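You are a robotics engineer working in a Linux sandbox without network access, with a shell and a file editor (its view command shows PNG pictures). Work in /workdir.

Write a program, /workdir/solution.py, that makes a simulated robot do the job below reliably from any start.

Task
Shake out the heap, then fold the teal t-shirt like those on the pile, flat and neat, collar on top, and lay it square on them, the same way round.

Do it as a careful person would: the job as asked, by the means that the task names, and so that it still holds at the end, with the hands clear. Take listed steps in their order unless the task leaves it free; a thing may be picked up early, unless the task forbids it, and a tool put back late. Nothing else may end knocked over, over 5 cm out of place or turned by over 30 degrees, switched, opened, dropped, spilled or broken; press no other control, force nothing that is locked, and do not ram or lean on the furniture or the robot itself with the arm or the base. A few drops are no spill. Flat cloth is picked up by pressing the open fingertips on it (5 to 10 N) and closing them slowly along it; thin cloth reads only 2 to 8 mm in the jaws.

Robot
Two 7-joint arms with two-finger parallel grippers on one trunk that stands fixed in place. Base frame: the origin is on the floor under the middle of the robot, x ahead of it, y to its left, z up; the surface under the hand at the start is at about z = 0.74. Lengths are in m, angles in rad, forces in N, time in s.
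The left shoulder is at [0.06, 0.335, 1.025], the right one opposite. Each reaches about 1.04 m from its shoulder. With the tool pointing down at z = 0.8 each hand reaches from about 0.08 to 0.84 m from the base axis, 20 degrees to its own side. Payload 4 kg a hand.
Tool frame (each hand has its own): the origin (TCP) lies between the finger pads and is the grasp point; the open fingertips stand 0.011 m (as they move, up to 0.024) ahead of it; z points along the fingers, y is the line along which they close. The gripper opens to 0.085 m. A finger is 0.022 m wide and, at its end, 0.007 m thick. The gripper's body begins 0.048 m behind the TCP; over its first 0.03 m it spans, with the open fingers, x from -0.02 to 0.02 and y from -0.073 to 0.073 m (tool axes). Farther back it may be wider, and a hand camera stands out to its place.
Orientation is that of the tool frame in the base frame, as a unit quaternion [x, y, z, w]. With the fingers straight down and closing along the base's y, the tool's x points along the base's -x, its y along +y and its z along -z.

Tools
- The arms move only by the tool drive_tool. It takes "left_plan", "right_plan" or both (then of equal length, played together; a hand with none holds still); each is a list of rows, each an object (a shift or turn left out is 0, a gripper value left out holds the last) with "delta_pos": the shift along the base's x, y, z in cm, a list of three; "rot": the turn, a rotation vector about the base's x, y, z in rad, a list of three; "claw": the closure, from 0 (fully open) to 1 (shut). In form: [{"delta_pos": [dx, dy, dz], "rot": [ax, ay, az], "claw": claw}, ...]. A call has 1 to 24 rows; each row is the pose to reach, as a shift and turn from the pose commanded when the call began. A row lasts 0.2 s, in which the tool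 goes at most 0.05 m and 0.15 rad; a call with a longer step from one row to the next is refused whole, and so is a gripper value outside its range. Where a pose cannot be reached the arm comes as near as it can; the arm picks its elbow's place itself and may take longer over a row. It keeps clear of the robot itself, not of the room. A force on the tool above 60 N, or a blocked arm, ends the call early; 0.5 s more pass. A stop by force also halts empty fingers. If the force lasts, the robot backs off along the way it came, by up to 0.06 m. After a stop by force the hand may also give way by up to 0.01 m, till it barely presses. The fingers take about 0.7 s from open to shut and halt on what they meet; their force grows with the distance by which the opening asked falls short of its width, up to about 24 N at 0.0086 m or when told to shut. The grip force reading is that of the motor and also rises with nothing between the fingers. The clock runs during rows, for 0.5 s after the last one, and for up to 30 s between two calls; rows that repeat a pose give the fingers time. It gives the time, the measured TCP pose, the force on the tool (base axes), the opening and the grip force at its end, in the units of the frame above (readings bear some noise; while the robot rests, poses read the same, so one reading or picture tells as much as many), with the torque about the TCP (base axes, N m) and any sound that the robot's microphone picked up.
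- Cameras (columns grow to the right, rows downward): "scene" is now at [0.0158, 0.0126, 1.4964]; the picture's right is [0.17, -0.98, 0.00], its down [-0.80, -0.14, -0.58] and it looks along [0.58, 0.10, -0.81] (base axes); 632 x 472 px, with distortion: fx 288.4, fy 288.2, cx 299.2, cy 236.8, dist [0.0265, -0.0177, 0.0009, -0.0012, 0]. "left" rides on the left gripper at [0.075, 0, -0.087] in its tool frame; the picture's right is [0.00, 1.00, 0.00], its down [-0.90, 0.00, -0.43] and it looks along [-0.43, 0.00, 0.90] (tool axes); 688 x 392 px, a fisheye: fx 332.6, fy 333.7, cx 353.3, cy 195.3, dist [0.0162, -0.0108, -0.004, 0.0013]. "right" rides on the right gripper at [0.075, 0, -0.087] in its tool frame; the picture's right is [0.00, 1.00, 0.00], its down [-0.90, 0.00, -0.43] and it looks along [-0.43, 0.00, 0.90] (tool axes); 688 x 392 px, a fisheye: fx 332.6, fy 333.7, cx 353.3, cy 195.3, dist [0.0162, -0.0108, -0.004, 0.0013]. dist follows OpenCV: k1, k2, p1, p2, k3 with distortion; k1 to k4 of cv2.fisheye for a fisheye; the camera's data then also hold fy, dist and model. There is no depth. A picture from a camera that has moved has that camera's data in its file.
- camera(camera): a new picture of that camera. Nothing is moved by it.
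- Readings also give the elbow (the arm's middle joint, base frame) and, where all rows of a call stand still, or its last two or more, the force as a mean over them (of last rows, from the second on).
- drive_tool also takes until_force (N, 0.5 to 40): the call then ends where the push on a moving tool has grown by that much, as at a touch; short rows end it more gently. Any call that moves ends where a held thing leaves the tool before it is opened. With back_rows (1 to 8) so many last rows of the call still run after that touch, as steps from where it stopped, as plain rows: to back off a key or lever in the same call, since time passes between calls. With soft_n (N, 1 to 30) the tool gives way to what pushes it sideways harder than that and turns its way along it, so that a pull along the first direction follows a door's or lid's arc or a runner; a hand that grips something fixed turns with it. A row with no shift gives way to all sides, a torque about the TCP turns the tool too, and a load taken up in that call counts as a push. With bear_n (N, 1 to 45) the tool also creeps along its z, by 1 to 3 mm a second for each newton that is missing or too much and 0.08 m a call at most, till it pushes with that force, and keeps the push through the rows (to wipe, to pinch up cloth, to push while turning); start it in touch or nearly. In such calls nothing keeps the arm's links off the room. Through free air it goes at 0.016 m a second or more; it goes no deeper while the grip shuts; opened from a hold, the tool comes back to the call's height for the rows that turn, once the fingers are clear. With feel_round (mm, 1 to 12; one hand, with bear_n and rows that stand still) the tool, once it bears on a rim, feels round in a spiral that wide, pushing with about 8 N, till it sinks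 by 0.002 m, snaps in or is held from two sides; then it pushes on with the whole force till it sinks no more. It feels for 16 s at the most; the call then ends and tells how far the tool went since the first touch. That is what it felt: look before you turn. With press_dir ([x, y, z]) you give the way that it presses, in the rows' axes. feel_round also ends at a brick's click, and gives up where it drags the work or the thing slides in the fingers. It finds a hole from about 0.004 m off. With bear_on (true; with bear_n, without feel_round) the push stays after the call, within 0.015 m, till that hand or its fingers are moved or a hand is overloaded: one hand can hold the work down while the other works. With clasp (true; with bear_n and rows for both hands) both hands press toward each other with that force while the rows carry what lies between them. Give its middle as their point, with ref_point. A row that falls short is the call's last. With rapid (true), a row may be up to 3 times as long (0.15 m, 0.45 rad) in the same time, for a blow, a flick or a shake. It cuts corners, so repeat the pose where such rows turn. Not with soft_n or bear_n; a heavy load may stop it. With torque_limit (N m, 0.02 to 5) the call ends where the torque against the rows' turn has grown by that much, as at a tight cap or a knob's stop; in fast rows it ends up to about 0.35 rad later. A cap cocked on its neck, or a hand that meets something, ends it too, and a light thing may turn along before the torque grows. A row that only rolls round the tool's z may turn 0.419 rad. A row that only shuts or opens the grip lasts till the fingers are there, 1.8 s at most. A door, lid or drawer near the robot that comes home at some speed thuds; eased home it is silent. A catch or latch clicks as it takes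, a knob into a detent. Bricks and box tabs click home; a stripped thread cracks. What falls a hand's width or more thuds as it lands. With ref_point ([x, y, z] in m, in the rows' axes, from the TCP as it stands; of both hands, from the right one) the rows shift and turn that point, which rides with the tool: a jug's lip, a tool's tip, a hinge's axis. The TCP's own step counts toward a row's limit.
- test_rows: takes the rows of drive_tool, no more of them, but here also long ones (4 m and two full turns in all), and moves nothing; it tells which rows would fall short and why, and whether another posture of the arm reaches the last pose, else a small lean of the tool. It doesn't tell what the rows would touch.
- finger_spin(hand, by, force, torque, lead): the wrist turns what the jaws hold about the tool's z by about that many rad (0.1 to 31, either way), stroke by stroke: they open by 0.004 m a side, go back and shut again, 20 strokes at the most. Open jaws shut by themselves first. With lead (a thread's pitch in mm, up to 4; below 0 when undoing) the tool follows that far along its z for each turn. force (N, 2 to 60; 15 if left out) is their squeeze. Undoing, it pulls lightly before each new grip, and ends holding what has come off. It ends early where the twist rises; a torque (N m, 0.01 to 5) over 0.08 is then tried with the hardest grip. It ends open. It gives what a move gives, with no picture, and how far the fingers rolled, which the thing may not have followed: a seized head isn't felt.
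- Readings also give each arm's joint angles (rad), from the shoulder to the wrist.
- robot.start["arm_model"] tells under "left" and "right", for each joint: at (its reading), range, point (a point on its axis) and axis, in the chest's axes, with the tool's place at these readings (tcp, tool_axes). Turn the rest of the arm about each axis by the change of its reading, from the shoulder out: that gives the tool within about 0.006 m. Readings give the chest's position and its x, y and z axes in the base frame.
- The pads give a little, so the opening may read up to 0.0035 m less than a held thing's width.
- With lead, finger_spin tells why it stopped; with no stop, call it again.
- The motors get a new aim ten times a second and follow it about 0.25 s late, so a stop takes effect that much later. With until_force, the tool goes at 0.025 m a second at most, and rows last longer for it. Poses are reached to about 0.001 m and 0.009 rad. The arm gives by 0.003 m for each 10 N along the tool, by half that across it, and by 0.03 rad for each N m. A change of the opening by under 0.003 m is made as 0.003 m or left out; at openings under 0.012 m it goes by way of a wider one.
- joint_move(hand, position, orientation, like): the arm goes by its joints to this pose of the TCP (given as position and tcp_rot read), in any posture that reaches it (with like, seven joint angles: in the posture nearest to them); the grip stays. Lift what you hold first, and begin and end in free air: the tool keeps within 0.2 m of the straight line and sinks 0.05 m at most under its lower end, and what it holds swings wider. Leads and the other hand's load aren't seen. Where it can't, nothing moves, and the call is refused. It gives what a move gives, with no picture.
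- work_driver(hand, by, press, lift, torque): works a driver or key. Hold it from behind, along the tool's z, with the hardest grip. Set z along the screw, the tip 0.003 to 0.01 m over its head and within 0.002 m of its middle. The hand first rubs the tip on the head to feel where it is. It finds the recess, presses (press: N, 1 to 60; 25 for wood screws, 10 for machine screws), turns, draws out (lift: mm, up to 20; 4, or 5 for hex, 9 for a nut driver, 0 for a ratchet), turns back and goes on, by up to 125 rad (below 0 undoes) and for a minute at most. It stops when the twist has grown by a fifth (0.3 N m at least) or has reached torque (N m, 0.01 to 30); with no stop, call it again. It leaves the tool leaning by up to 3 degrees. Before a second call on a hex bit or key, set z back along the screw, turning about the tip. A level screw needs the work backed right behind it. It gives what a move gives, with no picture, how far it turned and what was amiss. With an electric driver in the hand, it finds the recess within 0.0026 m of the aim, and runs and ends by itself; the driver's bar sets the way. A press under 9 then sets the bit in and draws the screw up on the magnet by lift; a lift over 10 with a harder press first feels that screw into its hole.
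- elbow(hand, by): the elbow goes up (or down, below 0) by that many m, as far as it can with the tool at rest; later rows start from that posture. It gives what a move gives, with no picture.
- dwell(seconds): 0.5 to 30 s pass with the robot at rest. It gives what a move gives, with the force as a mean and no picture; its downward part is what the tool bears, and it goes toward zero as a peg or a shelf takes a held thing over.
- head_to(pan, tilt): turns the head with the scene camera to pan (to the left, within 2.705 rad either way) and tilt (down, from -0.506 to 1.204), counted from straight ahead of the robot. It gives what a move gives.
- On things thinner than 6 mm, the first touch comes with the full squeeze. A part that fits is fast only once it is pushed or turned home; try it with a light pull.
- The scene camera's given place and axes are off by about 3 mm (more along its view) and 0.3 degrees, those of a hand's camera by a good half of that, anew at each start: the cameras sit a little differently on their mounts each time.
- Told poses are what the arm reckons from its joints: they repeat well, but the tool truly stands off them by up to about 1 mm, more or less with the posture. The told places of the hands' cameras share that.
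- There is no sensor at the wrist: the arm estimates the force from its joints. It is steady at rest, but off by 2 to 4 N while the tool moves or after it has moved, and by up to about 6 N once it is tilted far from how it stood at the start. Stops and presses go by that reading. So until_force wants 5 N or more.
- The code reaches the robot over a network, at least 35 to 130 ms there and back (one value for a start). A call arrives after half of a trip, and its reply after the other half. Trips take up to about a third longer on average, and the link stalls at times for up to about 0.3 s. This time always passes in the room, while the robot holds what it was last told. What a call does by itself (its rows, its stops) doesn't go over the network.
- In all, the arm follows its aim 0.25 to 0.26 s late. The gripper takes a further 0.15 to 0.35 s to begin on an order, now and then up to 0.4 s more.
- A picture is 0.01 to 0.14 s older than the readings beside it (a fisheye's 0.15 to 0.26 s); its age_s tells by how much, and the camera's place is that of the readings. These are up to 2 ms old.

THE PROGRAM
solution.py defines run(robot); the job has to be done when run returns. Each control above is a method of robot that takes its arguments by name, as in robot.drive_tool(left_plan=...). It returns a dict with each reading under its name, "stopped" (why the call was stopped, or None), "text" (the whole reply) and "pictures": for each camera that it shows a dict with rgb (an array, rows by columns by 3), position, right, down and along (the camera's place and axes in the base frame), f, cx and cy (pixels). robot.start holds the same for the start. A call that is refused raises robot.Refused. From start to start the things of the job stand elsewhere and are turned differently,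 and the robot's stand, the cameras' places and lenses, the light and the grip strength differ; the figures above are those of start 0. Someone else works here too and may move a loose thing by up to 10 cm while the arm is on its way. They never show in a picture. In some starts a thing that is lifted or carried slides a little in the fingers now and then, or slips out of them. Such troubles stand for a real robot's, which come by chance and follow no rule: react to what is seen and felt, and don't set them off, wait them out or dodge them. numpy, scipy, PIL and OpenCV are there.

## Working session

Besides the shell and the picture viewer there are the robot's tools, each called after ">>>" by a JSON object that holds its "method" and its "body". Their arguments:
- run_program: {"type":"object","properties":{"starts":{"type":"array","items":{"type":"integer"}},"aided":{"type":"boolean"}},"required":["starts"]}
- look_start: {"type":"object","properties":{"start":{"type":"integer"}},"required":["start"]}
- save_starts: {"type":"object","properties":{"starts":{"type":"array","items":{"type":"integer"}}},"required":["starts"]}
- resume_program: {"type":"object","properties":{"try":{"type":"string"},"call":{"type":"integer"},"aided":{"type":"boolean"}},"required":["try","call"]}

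Start 0 reads:
time: 0.0
left_position: [0.3987, 0.2281, 1.109]
left_tcp_rot: [0.0, 1.0, 0.0, 0.0]
left_force: [0.0, 0.0, 0.0]
left_torque: [0.0, 0.0, 0.0]
left_opening: 0.085
left_gripper_force: 0.1
left_joint angles: [0.003, 0.11, -0.325, 1.546, 0.035, 1.491, 2.813]
left_elbow: [0.1038, 0.3359, 1.4431]
right_position: [0.4223, -0.1819, 1.0767]
right_tcp_rot: [0.0, 1.0, 0.001, 0.001]
right_force: [0.0, 0.0, 0.0]
right_torque: [0.0, 0.0, 0.0]
right_opening: 0.085
right_gripper_force: 0.0
right_joint angles: [-0.358, 0.344, -1.037, 1.518, 0.297, 1.447, 2.452]
right_elbow: [0.1848, -0.386, 1.4231]
chest position: [0.0002, -0.0, 1.0249]
chest axes: [[1.0, 0.0, 0.0], [0.0, 1.0, 0.0], [0.0, 0.0, 1.0]]
head pan, tilt: [0.175, 0.946]
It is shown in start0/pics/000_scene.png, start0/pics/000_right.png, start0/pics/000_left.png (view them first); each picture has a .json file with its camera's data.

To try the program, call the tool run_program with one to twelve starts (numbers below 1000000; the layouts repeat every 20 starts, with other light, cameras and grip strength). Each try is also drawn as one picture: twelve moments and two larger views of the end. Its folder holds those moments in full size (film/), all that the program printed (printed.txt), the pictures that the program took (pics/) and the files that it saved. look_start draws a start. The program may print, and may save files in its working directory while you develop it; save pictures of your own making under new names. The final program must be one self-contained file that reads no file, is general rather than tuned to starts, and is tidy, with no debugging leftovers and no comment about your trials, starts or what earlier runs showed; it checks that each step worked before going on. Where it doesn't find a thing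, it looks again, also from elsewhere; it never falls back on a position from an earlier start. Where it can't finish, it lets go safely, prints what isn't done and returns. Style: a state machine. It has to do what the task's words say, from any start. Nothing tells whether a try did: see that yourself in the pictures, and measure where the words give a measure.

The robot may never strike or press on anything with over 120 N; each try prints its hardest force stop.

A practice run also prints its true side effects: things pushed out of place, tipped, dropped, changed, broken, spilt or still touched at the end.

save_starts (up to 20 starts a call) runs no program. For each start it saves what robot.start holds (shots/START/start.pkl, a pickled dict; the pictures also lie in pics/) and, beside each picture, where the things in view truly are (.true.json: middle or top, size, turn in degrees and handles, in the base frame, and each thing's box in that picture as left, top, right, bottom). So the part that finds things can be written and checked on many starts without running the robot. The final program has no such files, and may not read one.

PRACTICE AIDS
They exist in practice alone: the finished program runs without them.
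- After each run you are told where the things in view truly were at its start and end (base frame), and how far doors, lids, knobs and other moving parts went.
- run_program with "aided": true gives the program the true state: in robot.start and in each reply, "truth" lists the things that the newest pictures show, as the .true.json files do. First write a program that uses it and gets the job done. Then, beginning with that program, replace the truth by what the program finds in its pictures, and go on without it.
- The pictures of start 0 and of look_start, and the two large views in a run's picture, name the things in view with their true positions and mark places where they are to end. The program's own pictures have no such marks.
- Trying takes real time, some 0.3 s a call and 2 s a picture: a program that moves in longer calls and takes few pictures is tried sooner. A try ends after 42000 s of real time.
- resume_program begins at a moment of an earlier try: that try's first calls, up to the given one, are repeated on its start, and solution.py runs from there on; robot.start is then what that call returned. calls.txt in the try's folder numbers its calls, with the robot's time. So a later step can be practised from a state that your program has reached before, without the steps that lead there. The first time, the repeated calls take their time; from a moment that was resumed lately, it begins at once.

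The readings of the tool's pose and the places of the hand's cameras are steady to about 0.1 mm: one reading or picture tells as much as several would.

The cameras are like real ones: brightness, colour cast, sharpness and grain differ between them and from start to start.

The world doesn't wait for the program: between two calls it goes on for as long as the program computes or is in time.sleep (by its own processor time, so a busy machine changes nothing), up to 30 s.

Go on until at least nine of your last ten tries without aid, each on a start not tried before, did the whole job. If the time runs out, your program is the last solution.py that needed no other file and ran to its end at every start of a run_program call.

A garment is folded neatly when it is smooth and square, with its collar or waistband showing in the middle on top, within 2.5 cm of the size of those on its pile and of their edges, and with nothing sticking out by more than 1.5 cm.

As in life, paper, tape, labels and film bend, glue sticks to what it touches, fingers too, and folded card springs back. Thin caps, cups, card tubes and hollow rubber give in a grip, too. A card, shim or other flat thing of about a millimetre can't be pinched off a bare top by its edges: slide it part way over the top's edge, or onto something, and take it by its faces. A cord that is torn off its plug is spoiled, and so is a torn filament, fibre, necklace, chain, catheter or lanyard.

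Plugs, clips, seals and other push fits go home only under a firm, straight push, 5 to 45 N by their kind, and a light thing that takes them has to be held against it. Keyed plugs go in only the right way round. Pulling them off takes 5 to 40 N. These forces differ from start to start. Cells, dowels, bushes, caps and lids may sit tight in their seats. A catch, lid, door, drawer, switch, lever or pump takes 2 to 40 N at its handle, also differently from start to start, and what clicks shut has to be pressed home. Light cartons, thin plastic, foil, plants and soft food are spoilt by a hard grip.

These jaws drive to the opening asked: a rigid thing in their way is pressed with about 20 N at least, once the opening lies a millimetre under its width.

```bash
cd /workdir && ls -laR . | head -50 && cat start0/pics/*.json && nproc && free -g && python3 -c "import cv2, scipy, numpy; print(cv2.__version__, scipy.__version__, numpy.__version__)"; pip list 2>/dev/null
```

```text
.:
total 16
drwxr-xr-x  4 agent agent 4096 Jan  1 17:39 .
drwxr-xr-x 22 root  root  4096 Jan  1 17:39 ..
drwxr-xr-x  2 agent agent 4096 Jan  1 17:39 pics
drwxr-xr-x  3 agent agent 4096 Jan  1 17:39 start0

./pics:
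total 8
drwxr-xr-x 2 agent agent 4096 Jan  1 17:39 .
drwxr-xr-x 4 agent agent 4096 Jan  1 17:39 ..

./start0:
total 12
drwxr-xr-x 3 agent agent 4096 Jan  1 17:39 .
drwxr-xr-x 4 agent agent 4096 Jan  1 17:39 ..
drwxr-xr-x 2 agent agent 4096 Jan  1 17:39 pics

./start0/pics:
total 1160
drwxr-xr-x 2 agent agent   4096 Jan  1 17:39 .
drwxr-xr-x 3 agent agent   4096 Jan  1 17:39 ..
-rw-r--r-- 1 agent agent    270 Jan  1  1970 000_left.json
-rw-r--r-- 1 agent agent 401808 Jan  1  1970 000_left.png
-rw-r--r-- 1 agent agent    271 Jan  1  1970 000_right.json
-rw-r--r-- 1 agent agent 360660 Jan  1  1970 000_right.png
-rw-r--r-- 1 agent agent    276 Jan  1  1970 000_scene.json
-rw-r--r-- 1 agent agent 395321 Jan  1  1970 000_scene.png
{"position": [0.3236, 0.2284, 1.1964], "right": [-0.0007, 1.0, 0.0007], "down": [0.9017, 0.0002, 0.4325], "along": [0.4325, 0.001, -0.9017], "f": 332.6, "cx": 353.3, "cy": 195.3, "fy": 333.7, "dist": [0.0162, -0.0108, -0.004, 0.0013], "model": "fisheye", "age_s": 0.206}{"position": [0.347, -0.1822, 1.1642], "right": [-0.0001, 1.0, 0.002], "down": [0.9014, -0.0008, 0.4331], "along": [0.4331, 0.0019, -0.9014], "f": 332.6, "cx": 353.3, "cy": 195.3, "fy": 333.7, "dist": [0.0162, -0.0108, -0.004, 0.0013], "model": "fisheye", "age_s": 0.243}{"position": [0.0158, 0.0126, 1.4964], "right": [0.1731, -0.9849, 0.0], "down": [-0.7991, -0.1404, -0.5846], "along": [0.5758, 0.1012, -0.8113], "f": 288.4, "cx": 299.2, "cy": 236.8, "fy": 288.2, "dist": [0.0265, -0.0177, 0.0009, -0.0012, 0], "model": "radial", "age_s": 0.05}2
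               total        used        free      shared  buff/cache   available
Mem:               3           0           3           0           0           3
Swap:              0           0           0
4.12.0 1.16.1 2.3.5
```

View /workdir/start0/pics/000_scene.png

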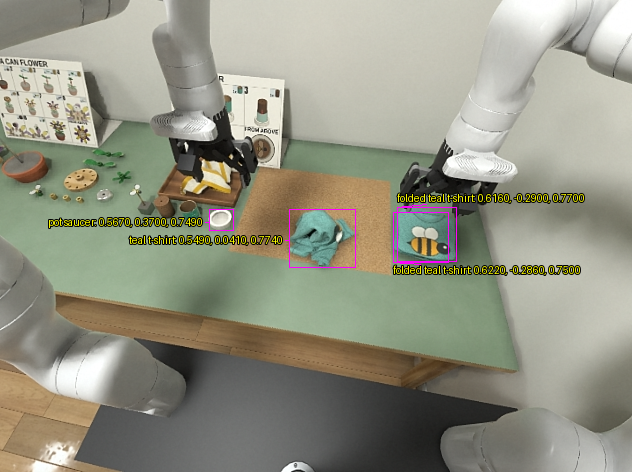

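View /workdir/start0/pics/000_left.png

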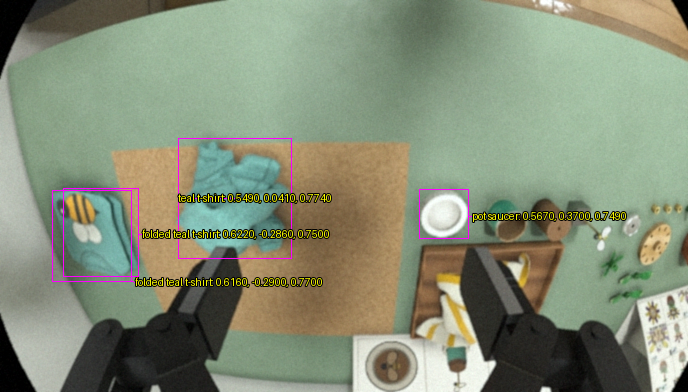

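View /workdir/start0/pics/000_right.png

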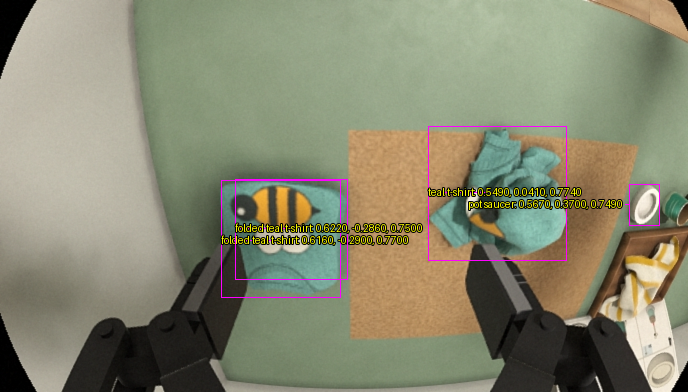

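>>> {"method": "save_starts", "body": {"starts": [0,1,2,3,4,5,6,7,8,9,10,11,12,13,14,15,16,17,18,19]}}

```text
shots/0: start.pkl, pics/000_scene.true.json, pics/000_right.true.json, pics/000_left.true.json
shots/1: start.pkl, pics/000_scene.true.json, pics/000_right.true.json, pics/000_left.true.json
shots/2: start.pkl, pics/000_scene.true.json, pics/000_right.true.json, pics/000_left.true.json
shots/3: start.pkl, pics/000_scene.true.json, pics/000_right.true.json, pics/000_left.true.json
shots/4: start.pkl, pics/000_scene.true.json, pics/000_right.true.json, pics/000_left.true.json
shots/5: start.pkl, pics/000_scene.true.json, pics/000_right.true.json, pics/000_left.true.json
shots/6: start.pkl, pics/000_scene.true.json, pics/000_right.true.json, pics/000_left.true.json
shots/7: start.pkl, pics/000_scene.true.json, pics/000_right.true.json, pics/000_left.true.json
shots/8: start.pkl, pics/000_scene.true.json, pics/000_right.true.json, pics/000_left.true.json
shots/9: start.pkl, pics/000_scene.true.json, pics/000_right.true.json, pics/000_left.true.json
shots/10: start.pkl, pics/000_scene.true.json, pics/000_right.true.json, pics/000_left.true.json
shots/11: start.pkl, pics/000_scene.true.json, pics/000_right.true.json, pics/000_left.true.json
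shots/12: start.pkl, pics/000_scene.true.json, pics/000_right.true.json, pics/000_left.true.json
shots/13: start.pkl, pics/000_scene.true.json, pics/000_right.true.json, pics/000_left.true.json
shots/14: start.pkl, pics/000_scene.true.json, pics/000_right.true.json, pics/000_left.true.json
shots/15: start.pkl, pics/000_scene.true.json, pics/000_right.true.json, pics/000_left.true.json
shots/16: start.pkl, pics/000_scene.true.json, pics/000_right.true.json, pics/000_left.true.json
shots/17: start.pkl, pics/000_scene.true.json, pics/000_right.true.json, pics/000_left.true.json
shots/18: start.pkl, pics/000_scene.true.json, pics/000_right.true.json, pics/000_left.true.json
shots/19: start.pkl, pics/000_scene.true.json, pics/000_right.true.json, pics/000_left.true.json
```

```bash
cd /workdir && ls shots/0 shots/0/pics && cat shots/0/pics/000_scene.true.json && python3 -c "
import pickle
s=pickle.load(open('shots/0/start.pkl','rb'))
for k,v in s.items():
    if k=='pictures':
        for c,p in v.items(): print(c,{a:(b if a!='rgb' else b.shape) for a,b in p.items()})
    else: print(k,':',v)
"
python3 - <<'E'
import json
for i in range(20):
    t=json.load(open(f'/workdir/shots/{i}/pics/000_scene.true.json'))
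    print(i, json.dumps(t)[:900])
E
```

```text
shots/0:
pics
start.pkl

shots/0/pics:
000_left.json
000_left.png
000_left.true.json
000_right.json
000_right.png
000_right.true.json
000_scene.json
000_scene.png
000_scene.true.json
{"time_s": 0.0, "things": [{"name": "teal t-shirt", "centre": [0.549, 0.041, 0.774], "corners": [[0.454, -0.005, 0.743], [0.584, -0.073, 0.748], [0.634, 0.104, 0.749], [0.487, 0.123, 0.754]], "top_z": 0.857, "own_corners": [[0.645, 0.072, 0.743], [0.553, 0.076, 0.741], [0.48, 0.113, 0.744], [0.583, -0.054, 0.741]], "lies_open": 0.23, "neck": [0.454, 0.001, 0.751], "box": [289, 209, 355, 267]}, {"name": "folded teal t-shirt", "centre": [0.616, -0.29, 0.77], "size": [0.18, 0.199, 0.02], "yaw": -95.0, "tilt": 0, "foot_top_z": [0.76, 0.781], "box": [397, 207, 456, 261]}, {"name": "folded teal t-shirt", "centre": [0.622, -0.286, 0.75], "size": [0.18, 0.199, 0.02], "yaw": -98.0, "tilt": 0, "foot_top_z": [0.737, 0.762], "box": [393, 212, 448, 262]}, {"name": "pot saucer", "centre": [0.567, 0.37, 0.749], "size": [0.076, 0.076, 0.018], "yaw": -90.0, "tilt": 0, "foot_top_z": [0.74, 0.758], "box": [209, 209, 233, 230]}]}stopped : None
text : time: 0.0
left_position: [0.3987, 0.2281, 1.109]
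left_tcp_rot: [0.0, 1.0, 0.0, 0.0]
left_force: [0.0, 0.0, 0.0]
left_torque: [0.0, 0.0, 0.0]
left_opening: 0.085
left_gripper_force: 0.1
left_joint angles: [0.003, 0.11, -0.325, 1.546, 0.035, 1.491, 2.813]
left_elbow: [0.1038, 0.3359, 1.4431]
right_position: [0.4223, -0.1819, 1.0767]
right_tcp_rot: [0.0, 1.0, 0.001, 0.001]
right_force: [0.0, 0.0, 0.0]
right_torque: [0.0, 0.0, 0.0]
right_opening: 0.085
right_gripper_force: 0.0
right_joint angles: [-0.358, 0.344, -1.037, 1.518, 0.297, 1.447, 2.452]
right_elbow: [0.1848, -0.386, 1.4231]
chest position: [0.0002, -0.0, 1.0249]
chest axes: [[1.0, 0.0, 0.0], [0.0, 1.0, 0.0], [0.0, 0.0, 1.0]]
head pan, tilt: [0.175, 0.946]
time : 0.0
left_position : [0.3987, 0.2281, 1.109]
left_tcp_rot : [0.0, 1.0, 0.0, 0.0]
left_force : [0.0, 0.0, 0.0]
left_torque : [0.0, 0.0, 0.0]
left_opening : 0.085
left_gripper_force : 0.1
left_joint angles : [0.003, 0.11, -0.325, 1.546, 0.035, 1.491, 2.813]
left_elbow : [0.1038, 0.3359, 1.4431]
right_position : [0.4223, -0.1819, 1.0767]
right_tcp_rot : [0.0, 1.0, 0.001, 0.001]
right_force : [0.0, 0.0, 0.0]
right_torque : [0.0, 0.0, 0.0]
right_opening : 0.085
right_gripper_force : 0.0
right_joint angles : [-0.358, 0.344, -1.037, 1.518, 0.297, 1.447, 2.452]
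right_elbow : [0.1848, -0.386, 1.4231]
chest position : [0.0002, -0.0, 1.0249]
chest axes : [[1.0, 0.0, 0.0], [0.0, 1.0, 0.0], [0.0, 0.0, 1.0]]
head pan, tilt : [0.175, 0.946]
scene {'position': array([0.0158, 0.0126, 1.4964]), 'right': array([ 0.1731, -0.9849,  0.    ]), 'down': array([-0.7991, -0.1404, -0.5846]), 'along': array([ 0.5758,  0.1012, -0.8113]), 'f': 288.4, 'cx': 299.2, 'cy': 236.8, 'fy': 288.2, 'dist': array([ 0.0265, -0.0177,  0.0009, -0.0012,  0.    ]), 'model': 'radial', 'age_s': 0.05, 'rgb': (472, 632, 3)}
right {'position': array([ 0.347 , -0.1822,  1.1642]), 'right': array([-1.e-04,  1.e+00,  2.e-03]), 'down': array([ 9.014e-01, -8.000e-04,  4.331e-01]), 'along': array([ 0.4331,  0.0019, -0.9014]), 'f': 332.6, 'cx': 353.3, 'cy': 195.3, 'fy': 333.7, 'dist': array([ 0.0162, -0.0108, -0.004 ,  0.0013]), 'model': 'fisheye', 'age_s': 0.243, 'rgb': (392, 688, 3)}
left {'position': array([0.3236, 0.2284, 1.1964]), 'right': array([-7.e-04,  1.e+00,  7.e-04]), 'down': array([9.017e-01, 2.000e-04, 4.325e-01]), 'along': array([ 0.4325,  0.001 , -0.9017]), 'f': 332.6, 'cx': 353.3, 'cy': 195.3, 'fy': 333.7, 'dist': array([ 0.0162, -0.0108, -0.004 ,  0.0013]), 'model': 'fisheye', 'age_s': 0.206, 'rgb': (392, 688, 3)}
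arm_model : {'left': {'at': [0.00314, 0.11013, -0.32411, 1.54584, 0.03508, 1.49069, 2.8133], 'range': [[-3.05433, 3.05433], [-2.19911, 2.19911], [-3.05433, 3.05433], [0.03491, 2.53073], [-3.05433, 3.05433], [-2.04204, 2.04204], [-3.05433, 3.05433]], 'point': [[0.06, 0.33, -0.1284], [0.06, 0.3354, 0.0], [0.0832, 0.3417, 0.2091], [0.1043, 0.3356, 0.4184], [0.2989, 0.2626, 0.4021], [0.3988, 0.2284, 0.3937], [0.3989, 0.2282, 0.2262]], 'axis': [[0.0, 0.0, -1.0], [0.0032, 1.0, 0.0], [0.11, -0.0003, 0.9939], [0.3195, 0.947, -0.035], [0.9436, -0.3213, -0.0794], [0.3223, 0.9466, 0.0], [0.0005, -0.0002, -1.0]], 'slides': [False, False, False, False, False, False, False], 'tcp': [0.3989, 0.2281, 0.0842], 'tool_axes': [[-1.0, -0.0001, -0.0005], [-0.0001, 1.0, -0.0002], [0.0005, -0.0002, -1.0]]}, 'right': {'at': [-0.35762, 0.34418, -1.03655, 1.51826, 0.29688, 1.44688, 2.45184], 'range': [[-3.05433, 3.05433], [-2.19911, 2.19911], [-3.05433, 3.05433], [0.03491, 2.53073], [-3.05433, 3.05433], [-2.04204, 2.04204], [-3.05433, 3.05433]], 'point': [[0.06, -0.33, -0.1284], [0.0581, -0.335, 0.0], [0.1224, -0.3659, 0.198], [0.1851, -0.3859, 0.3979], [0.3411, -0.2494, 0.3743], [0.4221, -0.1824, 0.3614], [0.4222, -0.1821, 0.1939]], 'axis': [[0.0, 0.0, 1.0], [0.3501, 0.9367, 0.0], [-0.316, 0.1181, -0.9414], [-0.5806, 0.7607, 0.2903], [-0.7659, -0.6312, 0.1222], [-0.636, 0.7717, 0.0], [-0.0011, -0.001, 1.0]], 'slides': [False, False, False, False, False, False, False], 'tcp': [0.4223, -0.182, 0.0519], 'tool_axes': [[-1.0, 0.0005, -0.0011], [0.0005, 1.0, 0.001], [0.0011, 0.001, -1.0]]}}
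0 {"time_s": 0.0, "things": [{"name": "teal t-shirt", "centre": [0.549, 0.041, 0.774], "corners": [[0.454, -0.005, 0.743], [0.584, -0.073, 0.748], [0.634, 0.104, 0.749], [0.487, 0.123, 0.754]], "top_z": 0.857, "own_corners": [[0.645, 0.072, 0.743], [0.553, 0.076, 0.741], [0.48, 0.113, 0.744], [0.583, -0.054, 0.741]], "lies_open": 0.23, "neck": [0.454, 0.001, 0.751], "box": [289, 209, 355, 267]}, {"name": "folded teal t-shirt", "centre": [0.616, -0.29, 0.77], "size": [0.18, 0.199, 0.02], "yaw": -95.0, "tilt": 0, "foot_top_z": [0.76, 0.781], "box": [397, 207, 456, 261]}, {"name": "folded teal t-shirt", "centre": [0.622, -0.286, 0.75], "size": [0.18, 0.199, 0.02], "yaw": -98.0, "tilt": 0, "foot_top_z": [0.737, 0.762], "box": [393, 212, 448, 262]}, {"name": "pot saucer", "centre": [0.567, 0.37, 0.749], "size": [0.076, 0.076, 0.018], "yaw": -90.0, "tilt": 0, "foot_top_z": [0.74, 0.758], "box": 
1 {"time_s": 0.0, "things": [{"name": "teal t-shirt", "centre": [0.545, 0.019, 0.774], "corners": [[0.46, -0.044, 0.749], [0.607, -0.063, 0.754], [0.64, 0.065, 0.743], [0.51, 0.133, 0.748]], "top_z": 0.857, "own_corners": [[0.449, -0.012, 0.743], [0.541, -0.016, 0.741], [0.614, -0.053, 0.744], [0.511, 0.115, 0.741]], "lies_open": 0.23, "neck": [0.64, 0.06, 0.751], "box": [289, 208, 357, 272]}, {"name": "folded teal t-shirt", "centre": [0.739, -0.301, 0.77], "size": [0.18, 0.199, 0.02], "yaw": -84.0, "tilt": 0, "foot_top_z": [0.76, 0.781], "box": [402, 184, 465, 229]}, {"name": "folded teal t-shirt", "centre": [0.744, -0.293, 0.75], "size": [0.18, 0.199, 0.02], "yaw": -86.0, "tilt": 0, "foot_top_z": [0.737, 0.762], "box": [399, 190, 458, 232]}, {"name": "pot saucer", "centre": [0.567, 0.37, 0.749], "size": [0.076, 0.076, 0.018], "yaw": -90.0, "tilt": 0, "foot_top_z": [0.74, 0.758], "box":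 [
2 {"time_s": 0.0, "things": [{"name": "teal t-shirt", "centre": [0.549, 0.041, 0.774], "corners": [[0.454, -0.005, 0.743], [0.584, -0.073, 0.748], [0.634, 0.104, 0.749], [0.487, 0.123, 0.754]], "top_z": 0.857, "own_corners": [[0.645, 0.072, 0.743], [0.553, 0.076, 0.741], [0.48, 0.113, 0.744], [0.583, -0.054, 0.741]], "lies_open": 0.23, "neck": [0.454, 0.001, 0.751], "box": [242, 213, 316, 278]}, {"name": "pot saucer", "centre": [0.567, 0.37, 0.749], "size": [0.076, 0.076, 0.018], "yaw": -90.0, "tilt": 0, "foot_top_z": [0.74, 0.758], "box": [142, 231, 172, 256]}, {"name": "can pot", "centre": [0.567, 0.47, 0.767], "size": [0.053, 0.053, 0.055], "yaw": -90.0, "tilt": 0, "foot_top_z": [0.74, 0.795], "box": [102, 227, 131, 254]}, {"name": "folded teal t-shirt", "centre": [0.736, -0.221, 0.77], "size": [0.18, 0.199, 0.02], "yaw": -83.0, "tilt": 0, "foot_top_z": [0.76, 0.781], "box": [329, 169, 
3 {"time_s": 0.0, "things": [{"name": "teal t-shirt", "centre": [0.545, 0.019, 0.774], "corners": [[0.46, -0.044, 0.749], [0.607, -0.063, 0.754], [0.64, 0.065, 0.743], [0.51, 0.133, 0.748]], "top_z": 0.857, "own_corners": [[0.449, -0.012, 0.743], [0.541, -0.016, 0.741], [0.614, -0.053, 0.744], [0.511, 0.115, 0.741]], "lies_open": 0.23, "neck": [0.64, 0.06, 0.751], "box": [262, 216, 326, 274]}, {"name": "folded teal t-shirt", "centre": [0.709, -0.304, 0.77], "size": [0.18, 0.199, 0.02], "yaw": -75.0, "tilt": 0, "foot_top_z": [0.76, 0.781], "box": [365, 191, 422, 232]}, {"name": "pot saucer", "centre": [0.567, 0.37, 0.749], "size": [0.076, 0.076, 0.018], "yaw": -90.0, "tilt": 0, "foot_top_z": [0.74, 0.758], "box": [180, 230, 205, 250]}]}
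4 {"time_s": 0.0, "things": [{"name": "teal t-shirt", "centre": [0.545, 0.019, 0.774], "corners": [[0.46, -0.044, 0.749], [0.607, -0.063, 0.754], [0.64, 0.065, 0.743], [0.51, 0.133, 0.748]], "top_z": 0.857, "own_corners": [[0.449, -0.012, 0.743], [0.541, -0.016, 0.741], [0.614, -0.053, 0.744], [0.511, 0.114, 0.741]], "lies_open": 0.23, "neck": [0.64, 0.059, 0.751], "box": [217, 167, 292, 236]}, {"name": "pot saucer", "centre": [0.567, 0.37, 0.749], "size": [0.076, 0.076, 0.018], "yaw": -90.0, "tilt": 0, "foot_top_z": [0.74, 0.758], "box": [109, 200, 142, 227]}, {"name": "can pot", "centre": [0.567, 0.47, 0.767], "size": [0.053, 0.053, 0.055], "yaw": -90.0, "tilt": 0, "foot_top_z": [0.74, 0.795], "box": [65, 200, 98, 228]}, {"name": "coir block", "centre": [0.567, 0.555, 0.772], "size": [0.047, 0.047, 0.064], "yaw": -90.0, "tilt": 0, "foot_top_z": [0.74, 0.804], "box": [28, 203, 63, 231]}, 
5 {"time_s": 0.0, "things": [{"name": "teal t-shirt", "centre": [0.549, 0.041, 0.774], "corners": [[0.454, -0.005, 0.743], [0.584, -0.073, 0.748], [0.634, 0.104, 0.749], [0.487, 0.123, 0.754]], "top_z": 0.857, "own_corners": [[0.645, 0.072, 0.743], [0.553, 0.076, 0.741], [0.48, 0.113, 0.744], [0.583, -0.054, 0.741]], "lies_open": 0.23, "neck": [0.454, 0.001, 0.751], "box": [267, 217, 331, 273]}, {"name": "pot saucer", "centre": [0.567, 0.37, 0.749], "size": [0.076, 0.076, 0.018], "yaw": -90.0, "tilt": 0, "foot_top_z": [0.74, 0.758], "box": [185, 226, 209, 247]}, {"name": "folded teal t-shirt", "centre": [0.608, -0.243, 0.77], "size": [0.18, 0.199, 0.02], "yaw": -82.0, "tilt": 0, "foot_top_z": [0.76, 0.781], "box": [353, 209, 416, 256]}, {"name": "can pot", "centre": [0.567, 0.47, 0.767], "size": [0.053, 0.053, 0.055], "yaw": -90.0, "tilt": 0, "foot_top_z": [0.74, 0.795], "box": [153, 220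, 
6 {"time_s": 0.0, "things": [{"name": "teal t-shirt", "centre": [0.545, 0.019, 0.774], "corners": [[0.46, -0.044, 0.749], [0.607, -0.063, 0.754], [0.64, 0.065, 0.743], [0.51, 0.133, 0.748]], "top_z": 0.857, "own_corners": [[0.449, -0.012, 0.743], [0.541, -0.016, 0.741], [0.614, -0.053, 0.744], [0.511, 0.115, 0.741]], "lies_open": 0.23, "neck": [0.64, 0.06, 0.751], "box": [279, 211, 343, 271]}, {"name": "pot saucer", "centre": [0.567, 0.37, 0.749], "size": [0.076, 0.076, 0.018], "yaw": -90.0, "tilt": 0, "foot_top_z": [0.74, 0.758], "box": [199, 218, 223, 239]}, {"name": "folded teal t-shirt", "centre": [0.668, -0.225, 0.77], "size": [0.18, 0.199, 0.02], "yaw": -62.0, "tilt": 0, "foot_top_z": [0.76, 0.781], "box": [358, 194, 427, 244]}, {"name": "can pot", "centre": [0.567, 0.47, 0.767], "size": [0.053, 0.053, 0.055], "yaw": -90.0, "tilt": 0, "foot_top_z": [0.74, 0.795], "box": [169, 211, 19
7 {"time_s": 0.0, "things": [{"name": "teal t-shirt", "centre": [0.545, 0.019, 0.774], "corners": [[0.46, -0.044, 0.749], [0.607, -0.063, 0.754], [0.64, 0.065, 0.743], [0.51, 0.133, 0.748]], "top_z": 0.857, "own_corners": [[0.449, -0.012, 0.743], [0.541, -0.016, 0.741], [0.614, -0.053, 0.744], [0.511, 0.115, 0.741]], "lies_open": 0.23, "neck": [0.64, 0.06, 0.751], "box": [246, 211, 316, 273]}, {"name": "pot saucer", "centre": [0.567, 0.37, 0.749], "size": [0.076, 0.076, 0.018], "yaw": -90.0, "tilt": 0, "foot_top_z": [0.74, 0.758], "box": [153, 230, 181, 253]}, {"name": "can pot", "centre": [0.567, 0.47, 0.767], "size": [0.053, 0.053, 0.055], "yaw": -90.0, "tilt": 0, "foot_top_z": [0.74, 0.795], "box": [116, 226, 143, 251]}]}
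8 {"time_s": 0.0, "things": [{"name": "teal t-shirt", "centre": [0.549, 0.041, 0.774], "corners": [[0.454, -0.005, 0.743], [0.584, -0.073, 0.748], [0.634, 0.105, 0.749], [0.487, 0.123, 0.754]], "top_z": 0.857, "own_corners": [[0.645, 0.073, 0.743], [0.553, 0.076, 0.741], [0.48, 0.113, 0.744], [0.583, -0.054, 0.741]], "lies_open": 0.23, "neck": [0.454, 0.001, 0.751], "box": [240, 209, 311, 271]}, {"name": "pot saucer", "centre": [0.567, 0.37, 0.749], "size": [0.076, 0.076, 0.018], "yaw": -90.0, "tilt": 0, "foot_top_z": [0.74, 0.758], "box": [142, 228, 172, 252]}]}
9 {"time_s": 0.0, "things": [{"name": "teal t-shirt", "centre": [0.549, 0.041, 0.774], "corners": [[0.454, -0.005, 0.743], [0.584, -0.073, 0.748], [0.634, 0.104, 0.749], [0.487, 0.123, 0.754]], "top_z": 0.857, "own_corners": [[0.645, 0.072, 0.743], [0.553, 0.076, 0.741], [0.48, 0.113, 0.744], [0.583, -0.054, 0.741]], "lies_open": 0.23, "neck": [0.454, 0.001, 0.751], "box": [292, 204, 359, 262]}, {"name": "pot saucer", "centre": [0.567, 0.37, 0.749], "size": [0.076, 0.076, 0.018], "yaw": -90.0, "tilt": 0, "foot_top_z": [0.74, 0.758], "box": [211, 204, 235, 225]}, {"name": "can pot", "centre": [0.567, 0.47, 0.767], "size": [0.053, 0.053, 0.055], "yaw": -90.0, "tilt": 0, "foot_top_z": [0.74, 0.795], "box": [181, 196, 204, 218]}, {"name": "coir block", "centre": [0.567, 0.555, 0.772], "size": [0.047, 0.047, 0.064], "yaw": -90.0, "tilt": 0, "foot_top_z": [0.74, 0.804], "box": [157, 191, 178, 21
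10 {"time_s": 0.0, "things": [{"name": "teal t-shirt", "centre": [0.549, 0.041, 0.774], "corners": [[0.454, -0.005, 0.743], [0.584, -0.073, 0.748], [0.634, 0.105, 0.749], [0.487, 0.123, 0.754]], "top_z": 0.857, "own_corners": [[0.645, 0.073, 0.743], [0.553, 0.076, 0.741], [0.48, 0.113, 0.744], [0.583, -0.054, 0.741]], "lies_open": 0.23, "neck": [0.454, 0.001, 0.751], "box": [288, 207, 357, 268]}, {"name": "folded teal t-shirt", "centre": [0.608, -0.286, 0.77], "size": [0.18, 0.199, 0.02], "yaw": -68.0, "tilt": 0, "foot_top_z": [0.76, 0.781], "box": [395, 207, 472, 264]}, {"name": "folded teal t-shirt", "centre": [0.61, -0.276, 0.75], "size": [0.18, 0.199, 0.02], "yaw": -71.0, "tilt": 0, "foot_top_z": [0.737, 0.762], "box": [392, 214, 464, 266]}, {"name": "pot saucer", "centre": [0.567, 0.37, 0.749], "size": [0.076, 0.076, 0.018], "yaw": -90.0, "tilt": 0, "foot_top_z": [0.74, 0.758], "box": 
11 {"time_s": 0.0, "things": [{"name": "teal t-shirt", "centre": [0.549, 0.041, 0.774], "corners": [[0.454, -0.005, 0.743], [0.584, -0.073, 0.748], [0.634, 0.104, 0.749], [0.487, 0.123, 0.754]], "top_z": 0.857, "own_corners": [[0.645, 0.072, 0.743], [0.553, 0.076, 0.741], [0.48, 0.113, 0.744], [0.583, -0.054, 0.741]], "lies_open": 0.23, "neck": [0.454, 0.001, 0.751], "box": [243, 266, 320, 335]}, {"name": "pot saucer", "centre": [0.567, 0.37, 0.749], "size": [0.076, 0.076, 0.018], "yaw": -90.0, "tilt": 0, "foot_top_z": [0.74, 0.758], "box": [137, 284, 169, 311]}, {"name": "can pot", "centre": [0.567, 0.47, 0.767], "size": [0.053, 0.053, 0.055], "yaw": -90.0, "tilt": 0, "foot_top_z": [0.74, 0.795], "box": [96, 280, 126, 309]}, {"name": "folded teal t-shirt", "centre": [0.671, -0.222, 0.77], "size": [0.18, 0.199, 0.02], "yaw": -105.0, "tilt": 0, "foot_top_z": [0.76, 0.781], "box": [339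, 233, 
12 {"time_s": 0.0, "things": [{"name": "teal t-shirt", "centre": [0.549, 0.041, 0.774], "corners": [[0.454, -0.005, 0.743], [0.584, -0.073, 0.748], [0.634, 0.105, 0.749], [0.487, 0.123, 0.754]], "top_z": 0.857, "own_corners": [[0.645, 0.073, 0.743], [0.553, 0.076, 0.741], [0.48, 0.113, 0.744], [0.583, -0.054, 0.741]], "lies_open": 0.23, "neck": [0.454, 0.001, 0.751], "box": [237, 210, 304, 268]}, {"name": "pot saucer", "centre": [0.567, 0.37, 0.749], "size": [0.076, 0.076, 0.018], "yaw": -90.0, "tilt": 0, "foot_top_z": [0.74, 0.758], "box": [143, 231, 171, 255]}, {"name": "can pot", "centre": [0.567, 0.47, 0.767], "size": [0.053, 0.053, 0.055], "yaw": -90.0, "tilt": 0, "foot_top_z": [0.74, 0.795], "box": [105, 229, 133, 254]}, {"name": "folded teal t-shirt", "centre": [0.605, -0.268, 0.77], "size": [0.18, 0.199, 0.02], "yaw": -118.0, "tilt": 0, "foot_top_z": [0.76, 0.781], "box": [331, 189,
13 {"time_s": 0.0, "things": [{"name": "teal t-shirt", "centre": [0.549, 0.041, 0.774], "corners": [[0.454, -0.005, 0.743], [0.584, -0.073, 0.748], [0.634, 0.104, 0.749], [0.487, 0.123, 0.754]], "top_z": 0.857, "own_corners": [[0.645, 0.072, 0.743], [0.553, 0.076, 0.741], [0.48, 0.113, 0.744], [0.583, -0.054, 0.741]], "lies_open": 0.23, "neck": [0.454, 0.001, 0.751], "box": [289, 213, 359, 275]}, {"name": "pot saucer", "centre": [0.567, 0.37, 0.749], "size": [0.076, 0.076, 0.018], "yaw": -90.0, "tilt": 0, "foot_top_z": [0.74, 0.758], "box": [203, 213, 228, 235]}, {"name": "can pot", "centre": [0.567, 0.47, 0.767], "size": [0.053, 0.053, 0.055], "yaw": -90.0, "tilt": 0, "foot_top_z": [0.74, 0.795], "box": [171, 203, 194, 227]}, {"name": "folded teal t-shirt", "centre": [0.699, -0.262, 0.77], "size": [0.18, 0.199, 0.02], "yaw": -88.0, "tilt": 0, "foot_top_z": [0.76, 0.781], "box":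 [394, 193, 
14 {"time_s": 0.0, "things": [{"name": "teal t-shirt", "centre": [0.549, 0.041, 0.774], "corners": [[0.454, -0.005, 0.743], [0.584, -0.073, 0.748], [0.634, 0.105, 0.749], [0.487, 0.123, 0.754]], "top_z": 0.857, "own_corners": [[0.645, 0.073, 0.743], [0.553, 0.076, 0.741], [0.48, 0.113, 0.744], [0.583, -0.054, 0.741]], "lies_open": 0.23, "neck": [0.454, 0.001, 0.751], "box": [292, 211, 369, 278]}, {"name": "pot saucer", "centre": [0.567, 0.37, 0.749], "size": [0.076, 0.076, 0.018], "yaw": -90.0, "tilt": 0, "foot_top_z": [0.74, 0.758], "box": [200, 210, 228, 234]}, {"name": "can pot", "centre": [0.567, 0.47, 0.767], "size": [0.053, 0.053, 0.055], "yaw": -90.0, "tilt": 0, "foot_top_z": [0.74, 0.795], "box": [166, 199, 190, 226]}, {"name": "tea towel", "centre": [0.74, 0.455, 0.767], "corners": [[0.689, 0.376, 0.747], [0.829, 0.35, 0.755], [0.841, 0.46, 0.792], [0.652, 0.541, 0.764]], "top_z": 
15 {"time_s": 0.0, "things": [{"name": "teal t-shirt", "centre": [0.545, 0.019, 0.774], "corners": [[0.46, -0.044, 0.749], [0.607, -0.063, 0.754], [0.64, 0.065, 0.743], [0.51, 0.133, 0.748]], "top_z": 0.857, "own_corners": [[0.449, -0.012, 0.743], [0.541, -0.016, 0.741], [0.614, -0.053, 0.744], [0.511, 0.114, 0.741]], "lies_open": 0.23, "neck": [0.64, 0.059, 0.751], "box": [278, 210, 342, 270]}, {"name": "pot saucer", "centre": [0.567, 0.37, 0.749], "size": [0.076, 0.076, 0.018], "yaw": -90.0, "tilt": 0, "foot_top_z": [0.74, 0.758], "box": [197, 217, 222, 239]}, {"name": "folded teal t-shirt", "centre": [0.675, -0.258, 0.77], "size": [0.18, 0.199, 0.02], "yaw": -69.0, "tilt": 0, "foot_top_z": [0.76, 0.781], "box": [368, 196, 435, 241]}, {"name": "can pot", "centre": [0.567, 0.47, 0.767], "size": [0.053, 0.053, 0.055], "yaw": -90.0, "tilt": 0, "foot_top_z": [0.74, 0.795],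 "box": [167, 210, 1
16 {"time_s": 0.0, "things": [{"name": "teal t-shirt", "centre": [0.545, 0.019, 0.774], "corners": [[0.46, -0.044, 0.749], [0.607, -0.063, 0.754], [0.64, 0.065, 0.743], [0.51, 0.133, 0.748]], "top_z": 0.857, "own_corners": [[0.449, -0.012, 0.743], [0.541, -0.016, 0.741], [0.614, -0.053, 0.744], [0.511, 0.115, 0.741]], "lies_open": 0.23, "neck": [0.64, 0.06, 0.751], "box": [303, 152, 375, 220]}, {"name": "folded teal t-shirt", "centre": [0.642, -0.279, 0.77], "size": [0.18, 0.199, 0.02], "yaw": -59.0, "tilt": 0, "foot_top_z": [0.76, 0.781], "box": [415, 152, 496, 212]}, {"name": "pot saucer", "centre": [0.567, 0.37, 0.749], "size": [0.076, 0.076, 0.018], "yaw": -90.0, "tilt": 0, "foot_top_z": [0.74, 0.758], "box": [219, 147, 245, 171]}, {"name": "folded teal t-shirt", "centre": [0.642, -0.272, 0.75], "size": [0.18, 0.199, 0.02], "yaw": -62.0, "tilt": 0, "foot_top_z": [0.737, 0.762], "box": [
17 {"time_s": 0.0, "things": [{"name": "teal t-shirt", "centre": [0.549, 0.041, 0.774], "corners": [[0.454, -0.005, 0.743], [0.584, -0.073, 0.748], [0.634, 0.104, 0.749], [0.487, 0.123, 0.754]], "top_z": 0.857, "own_corners": [[0.645, 0.072, 0.743], [0.553, 0.076, 0.741], [0.48, 0.113, 0.744], [0.583, -0.054, 0.741]], "lies_open": 0.23, "neck": [0.454, 0.001, 0.751], "box": [251, 156, 328, 224]}, {"name": "pot saucer", "centre": [0.567, 0.37, 0.749], "size": [0.076, 0.076, 0.018], "yaw": -90.0, "tilt": 0, "foot_top_z": [0.74, 0.758], "box": [147, 171, 177, 198]}, {"name": "can pot", "centre": [0.567, 0.47, 0.767], "size": [0.053, 0.053, 0.055], "yaw": -90.0, "tilt": 0, "foot_top_z": [0.74, 0.795], "box": [106, 165, 136, 193]}, {"name": "folded teal t-shirt", "centre": [0.694, -0.325, 0.77], "size": [0.18, 0.199, 0.02], "yaw": -98.0, "tilt": 0, "foot_top_z": [0.76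, 0.781], "box": [387, 119, 
18 {"time_s": 0.0, "things": [{"name": "teal t-shirt", "centre": [0.545, 0.019, 0.774], "corners": [[0.46, -0.044, 0.749], [0.607, -0.063, 0.754], [0.64, 0.065, 0.743], [0.51, 0.133, 0.748]], "top_z": 0.857, "own_corners": [[0.449, -0.012, 0.743], [0.541, -0.016, 0.741], [0.614, -0.053, 0.744], [0.511, 0.114, 0.741]], "lies_open": 0.23, "neck": [0.64, 0.059, 0.751], "box": [248, 211, 316, 271]}, {"name": "folded teal t-shirt", "centre": [0.625, -0.271, 0.77], "size": [0.18, 0.199, 0.02], "yaw": -120.0, "tilt": 0, "foot_top_z": [0.76, 0.781], "box": [343, 194, 409, 246]}, {"name": "folded teal t-shirt", "centre": [0.626, -0.267, 0.75], "size": [0.18, 0.199, 0.02], "yaw": -123.0, "tilt": 0, "foot_top_z": [0.737, 0.762], "box": [341, 204, 388, 248]}, {"name": "pot saucer", "centre": [0.567, 0.37, 0.749], "size": [0.076, 0.076, 0.018], "yaw": -90.0, "tilt": 0, "foot_top_z": [0.74, 0.758], "box"
19 {"time_s": 0.0, "things": [{"name": "teal t-shirt", "centre": [0.545, 0.019, 0.774], "corners": [[0.46, -0.044, 0.749], [0.607, -0.063, 0.754], [0.64, 0.065, 0.743], [0.51, 0.133, 0.748]], "top_z": 0.857, "own_corners": [[0.449, -0.012, 0.743], [0.541, -0.016, 0.741], [0.614, -0.053, 0.744], [0.511, 0.115, 0.741]], "lies_open": 0.23, "neck": [0.64, 0.06, 0.751], "box": [275, 216, 339, 275]}, {"name": "folded teal t-shirt", "centre": [0.598, -0.277, 0.77], "size": [0.18, 0.199, 0.02], "yaw": -60.0, "tilt": 0, "foot_top_z": [0.76, 0.781], "box": [370, 213, 442, 268]}, {"name": "folded teal t-shirt", "centre": [0.598, -0.27, 0.75], "size": [0.18, 0.199, 0.02], "yaw": -63.0, "tilt": 0, "foot_top_z": [0.737, 0.762], "box": [367, 224, 426, 270]}, {"name": "pot saucer", "centre": [0.567, 0.37, 0.749], "size": [0.076, 0.076, 0.018], "yaw": -90.0, "tilt": 0, "foot_top_z":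 [0.74, 0.758], "box": [1
```

```bash
cd /workdir && python3 - <<'E'
import json, cv2, numpy as np, pickle
for i in range(20):
    d={}
    for c in ['scene','left','right']:
        t=json.load(open(f'/workdir/shots/{i}/pics/000_{c}.true.json'))
        for th in t['things']:
            d[(th['name'],tuple(th['centre']))]=th
    s=pickle.load(open(f'shots/{i}/start.pkl','rb'))
    print(i, [ (k[1][:2],v.get('yaw')) for k,v in d.items() if k[0].startswith('folded')], [v['neck'] for k,v in d.items() if k[0].startswith('teal')], s['left_position'], s['right_position'], s['head pan, tilt'], s['chest position'])
ims=[cv2.imread(f'shots/{i}/pics/000_scene.png') for i in range(20)]
print([im.shape for im in ims])
ims=[cv2.resize(im,(474,354)) for im in ims]
for k in range(2):
    rows=[np.hstack(ims[k*9+r*3:k*9+r*3+3]) for r in range(3)]
    cv2.imwrite(f'pics/sheet{k}.png',np.vstack(rows))
E
```

```text
0 [((0.616, -0.29), -95.0), ((0.622, -0.286), -98.0)] [[0.454, 0.001, 0.751]] [0.3987, 0.2281, 1.109] [0.4223, -0.1819, 1.0767] [0.175, 0.946] [0.0002, -0.0, 1.0249]
1 [((0.739, -0.301), -84.0), ((0.744, -0.293), -86.0)] [[0.64, 0.06, 0.751]] [0.4344, 0.1503, 1.0828] [0.5222, -0.1532, 1.026] [0.176, 0.948] [0.0001, 0.0001, 1.0249]
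2 [((0.736, -0.221), -83.0), ((0.741, -0.212), -86.0)] [[0.454, 0.001, 0.751]] [0.4896, 0.2357, 1.0247] [0.5056, -0.1995, 1.052] [-0.038, 0.934] [0.0, -0.0001, 1.0248]
3 [((0.709, -0.304), -75.0)] [[0.64, 0.06, 0.751]] [0.4337, 0.1528, 1.1088] [0.4279, -0.1676, 1.0736] [0.024, 0.916] [0.0001, 0.0001, 1.0248]
4 [] [[0.64, 0.059, 0.751]] [0.4882, 0.2392, 1.0445] [0.4155, -0.1971, 1.1072] [-0.145, 1.052] [0.0001, 0.0001, 1.0248]
5 [((0.608, -0.243), -82.0), ((0.613, -0.234), -85.0)] [[0.454, 0.001, 0.751]] [0.4587, 0.291, 1.0379] [0.4464, -0.1107, 1.0406] [0.047, 0.929] [-0.0001, -0.0001, 1.0248]
6 [((0.668, -0.225), -62.0), ((0.669, -0.217), -64.0)] [[0.64, 0.06, 0.751]] [0.4812, 0.2531, 1.0737] [0.4317, -0.1587, 1.0705] [0.113, 0.934] [0.0001, -0.0001, 1.0248]
7 [] [[0.64, 0.06, 0.751]] [0.4269, 0.1707, 1.0622] [0.4409, -0.1312, 1.102] [-0.031, 0.932] [-0.0001, -0.0001, 1.0249]
8 [] [[0.454, 0.001, 0.751]] [0.4188, 0.1896, 1.0976] [0.4478, -0.1035, 1.1114] [-0.061, 0.951] [-0.0001, 0.0002, 1.0248]
9 [((0.68, -0.242), -107.0), ((0.684, -0.239), -110.0)] [[0.454, 0.001, 0.751]] [0.5224, 0.2711, 1.0388] [0.4407, -0.1309, 1.0622] [0.18, 0.962] [0.0001, 0.0001, 1.0248]
10 [((0.608, -0.286), -68.0), ((0.61, -0.276), -71.0)] [[0.454, 0.001, 0.751]] [0.4207, 0.1858, 1.1088] [0.4462, -0.1125, 1.0606] [0.175, 0.948] [-0.0001, 0.0001, 1.0249]
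11 [((0.671, -0.222), -105.0), ((0.675, -0.219), -107.0)] [[0.454, 0.001, 0.751]] [0.5044, 0.2024, 1.0467] [0.4465, -0.1092, 1.0867] [-0.03, 0.791] [0.0001, -0.0, 1.0246]
12 [((0.605, -0.268), -118.0), ((0.607, -0.265), -121.0)] [[0.454, 0.001, 0.751]] [0.4848, 0.2464, 1.0082] [0.44, -0.1338, 1.0668] [-0.098, 0.951] [-0.0, -0.0, 1.0249]
13 [((0.699, -0.262), -88.0), ((0.705, -0.257), -91.0)] [[0.454, 0.001, 0.751]] [0.4773, 0.2598, 1.0805] [0.4286, -0.1659, 1.0662] [0.169, 0.935] [-0.0, 0.0001, 1.0248]
14 [((0.687, -0.296), -110.0)] [[0.454, 0.001, 0.751]] [0.5348, 0.2613, 1.0066] [0.434, -0.1519, 1.0919] [0.188, 0.937] [-0.0, 0.0, 1.0247]
15 [((0.675, -0.258), -69.0), ((0.677, -0.248), -72.0)] [[0.64, 0.059, 0.751]] [0.5134, 0.1781, 1.0136] [0.4405, -0.1308, 1.0433] [0.108, 0.932] [-0.0001, 0.0, 1.0248]
16 [((0.642, -0.279), -59.0), ((0.642, -0.272), -62.0)] [[0.64, 0.06, 0.751]] [0.4179, 0.1915, 1.099] [0.4298, -0.1647, 1.1049] [0.255, 1.107] [0.0001, 0.0, 1.0249]
17 [((0.694, -0.325), -98.0), ((0.699, -0.32), -101.0)] [[0.454, 0.001, 0.751]] [0.4579, 0.2922, 1.0862] [0.4444, -0.1172, 1.038] [0.005, 1.073] [-0.0, 0.0002, 1.0246]
18 [((0.625, -0.271), -120.0), ((0.626, -0.267), -123.0)] [[0.64, 0.059, 0.751]] [0.4776, 0.2589, 1.0511] [0.4937, -0.2275, 1.0342] [-0.033, 0.935] [0.0001, -0.0, 1.0249]
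19 [((0.598, -0.277), -60.0), ((0.598, -0.27), -63.0)] [[0.64, 0.06, 0.751]] [0.4148, 0.1995, 1.0953] [0.4343, -0.15, 1.053] [0.099, 0.922] [-0.0001, -0.0001, 1.0249]
[(472, 632, 3), (472, 632, 3), (472, 632, 3), (472, 632, 3), (472, 632, 3), (472, 632, 3), (472, 632, 3), (472, 632, 3), (472, 632, 3), (472, 632, 3), (472, 632, 3), (472, 632, 3), (472, 632, 3), (472, 632, 3), (472, 632, 3), (472, 632, 3), (472, 632, 3), (472, 632, 3), (472, 632, 3), (472, 632, 3)]
```

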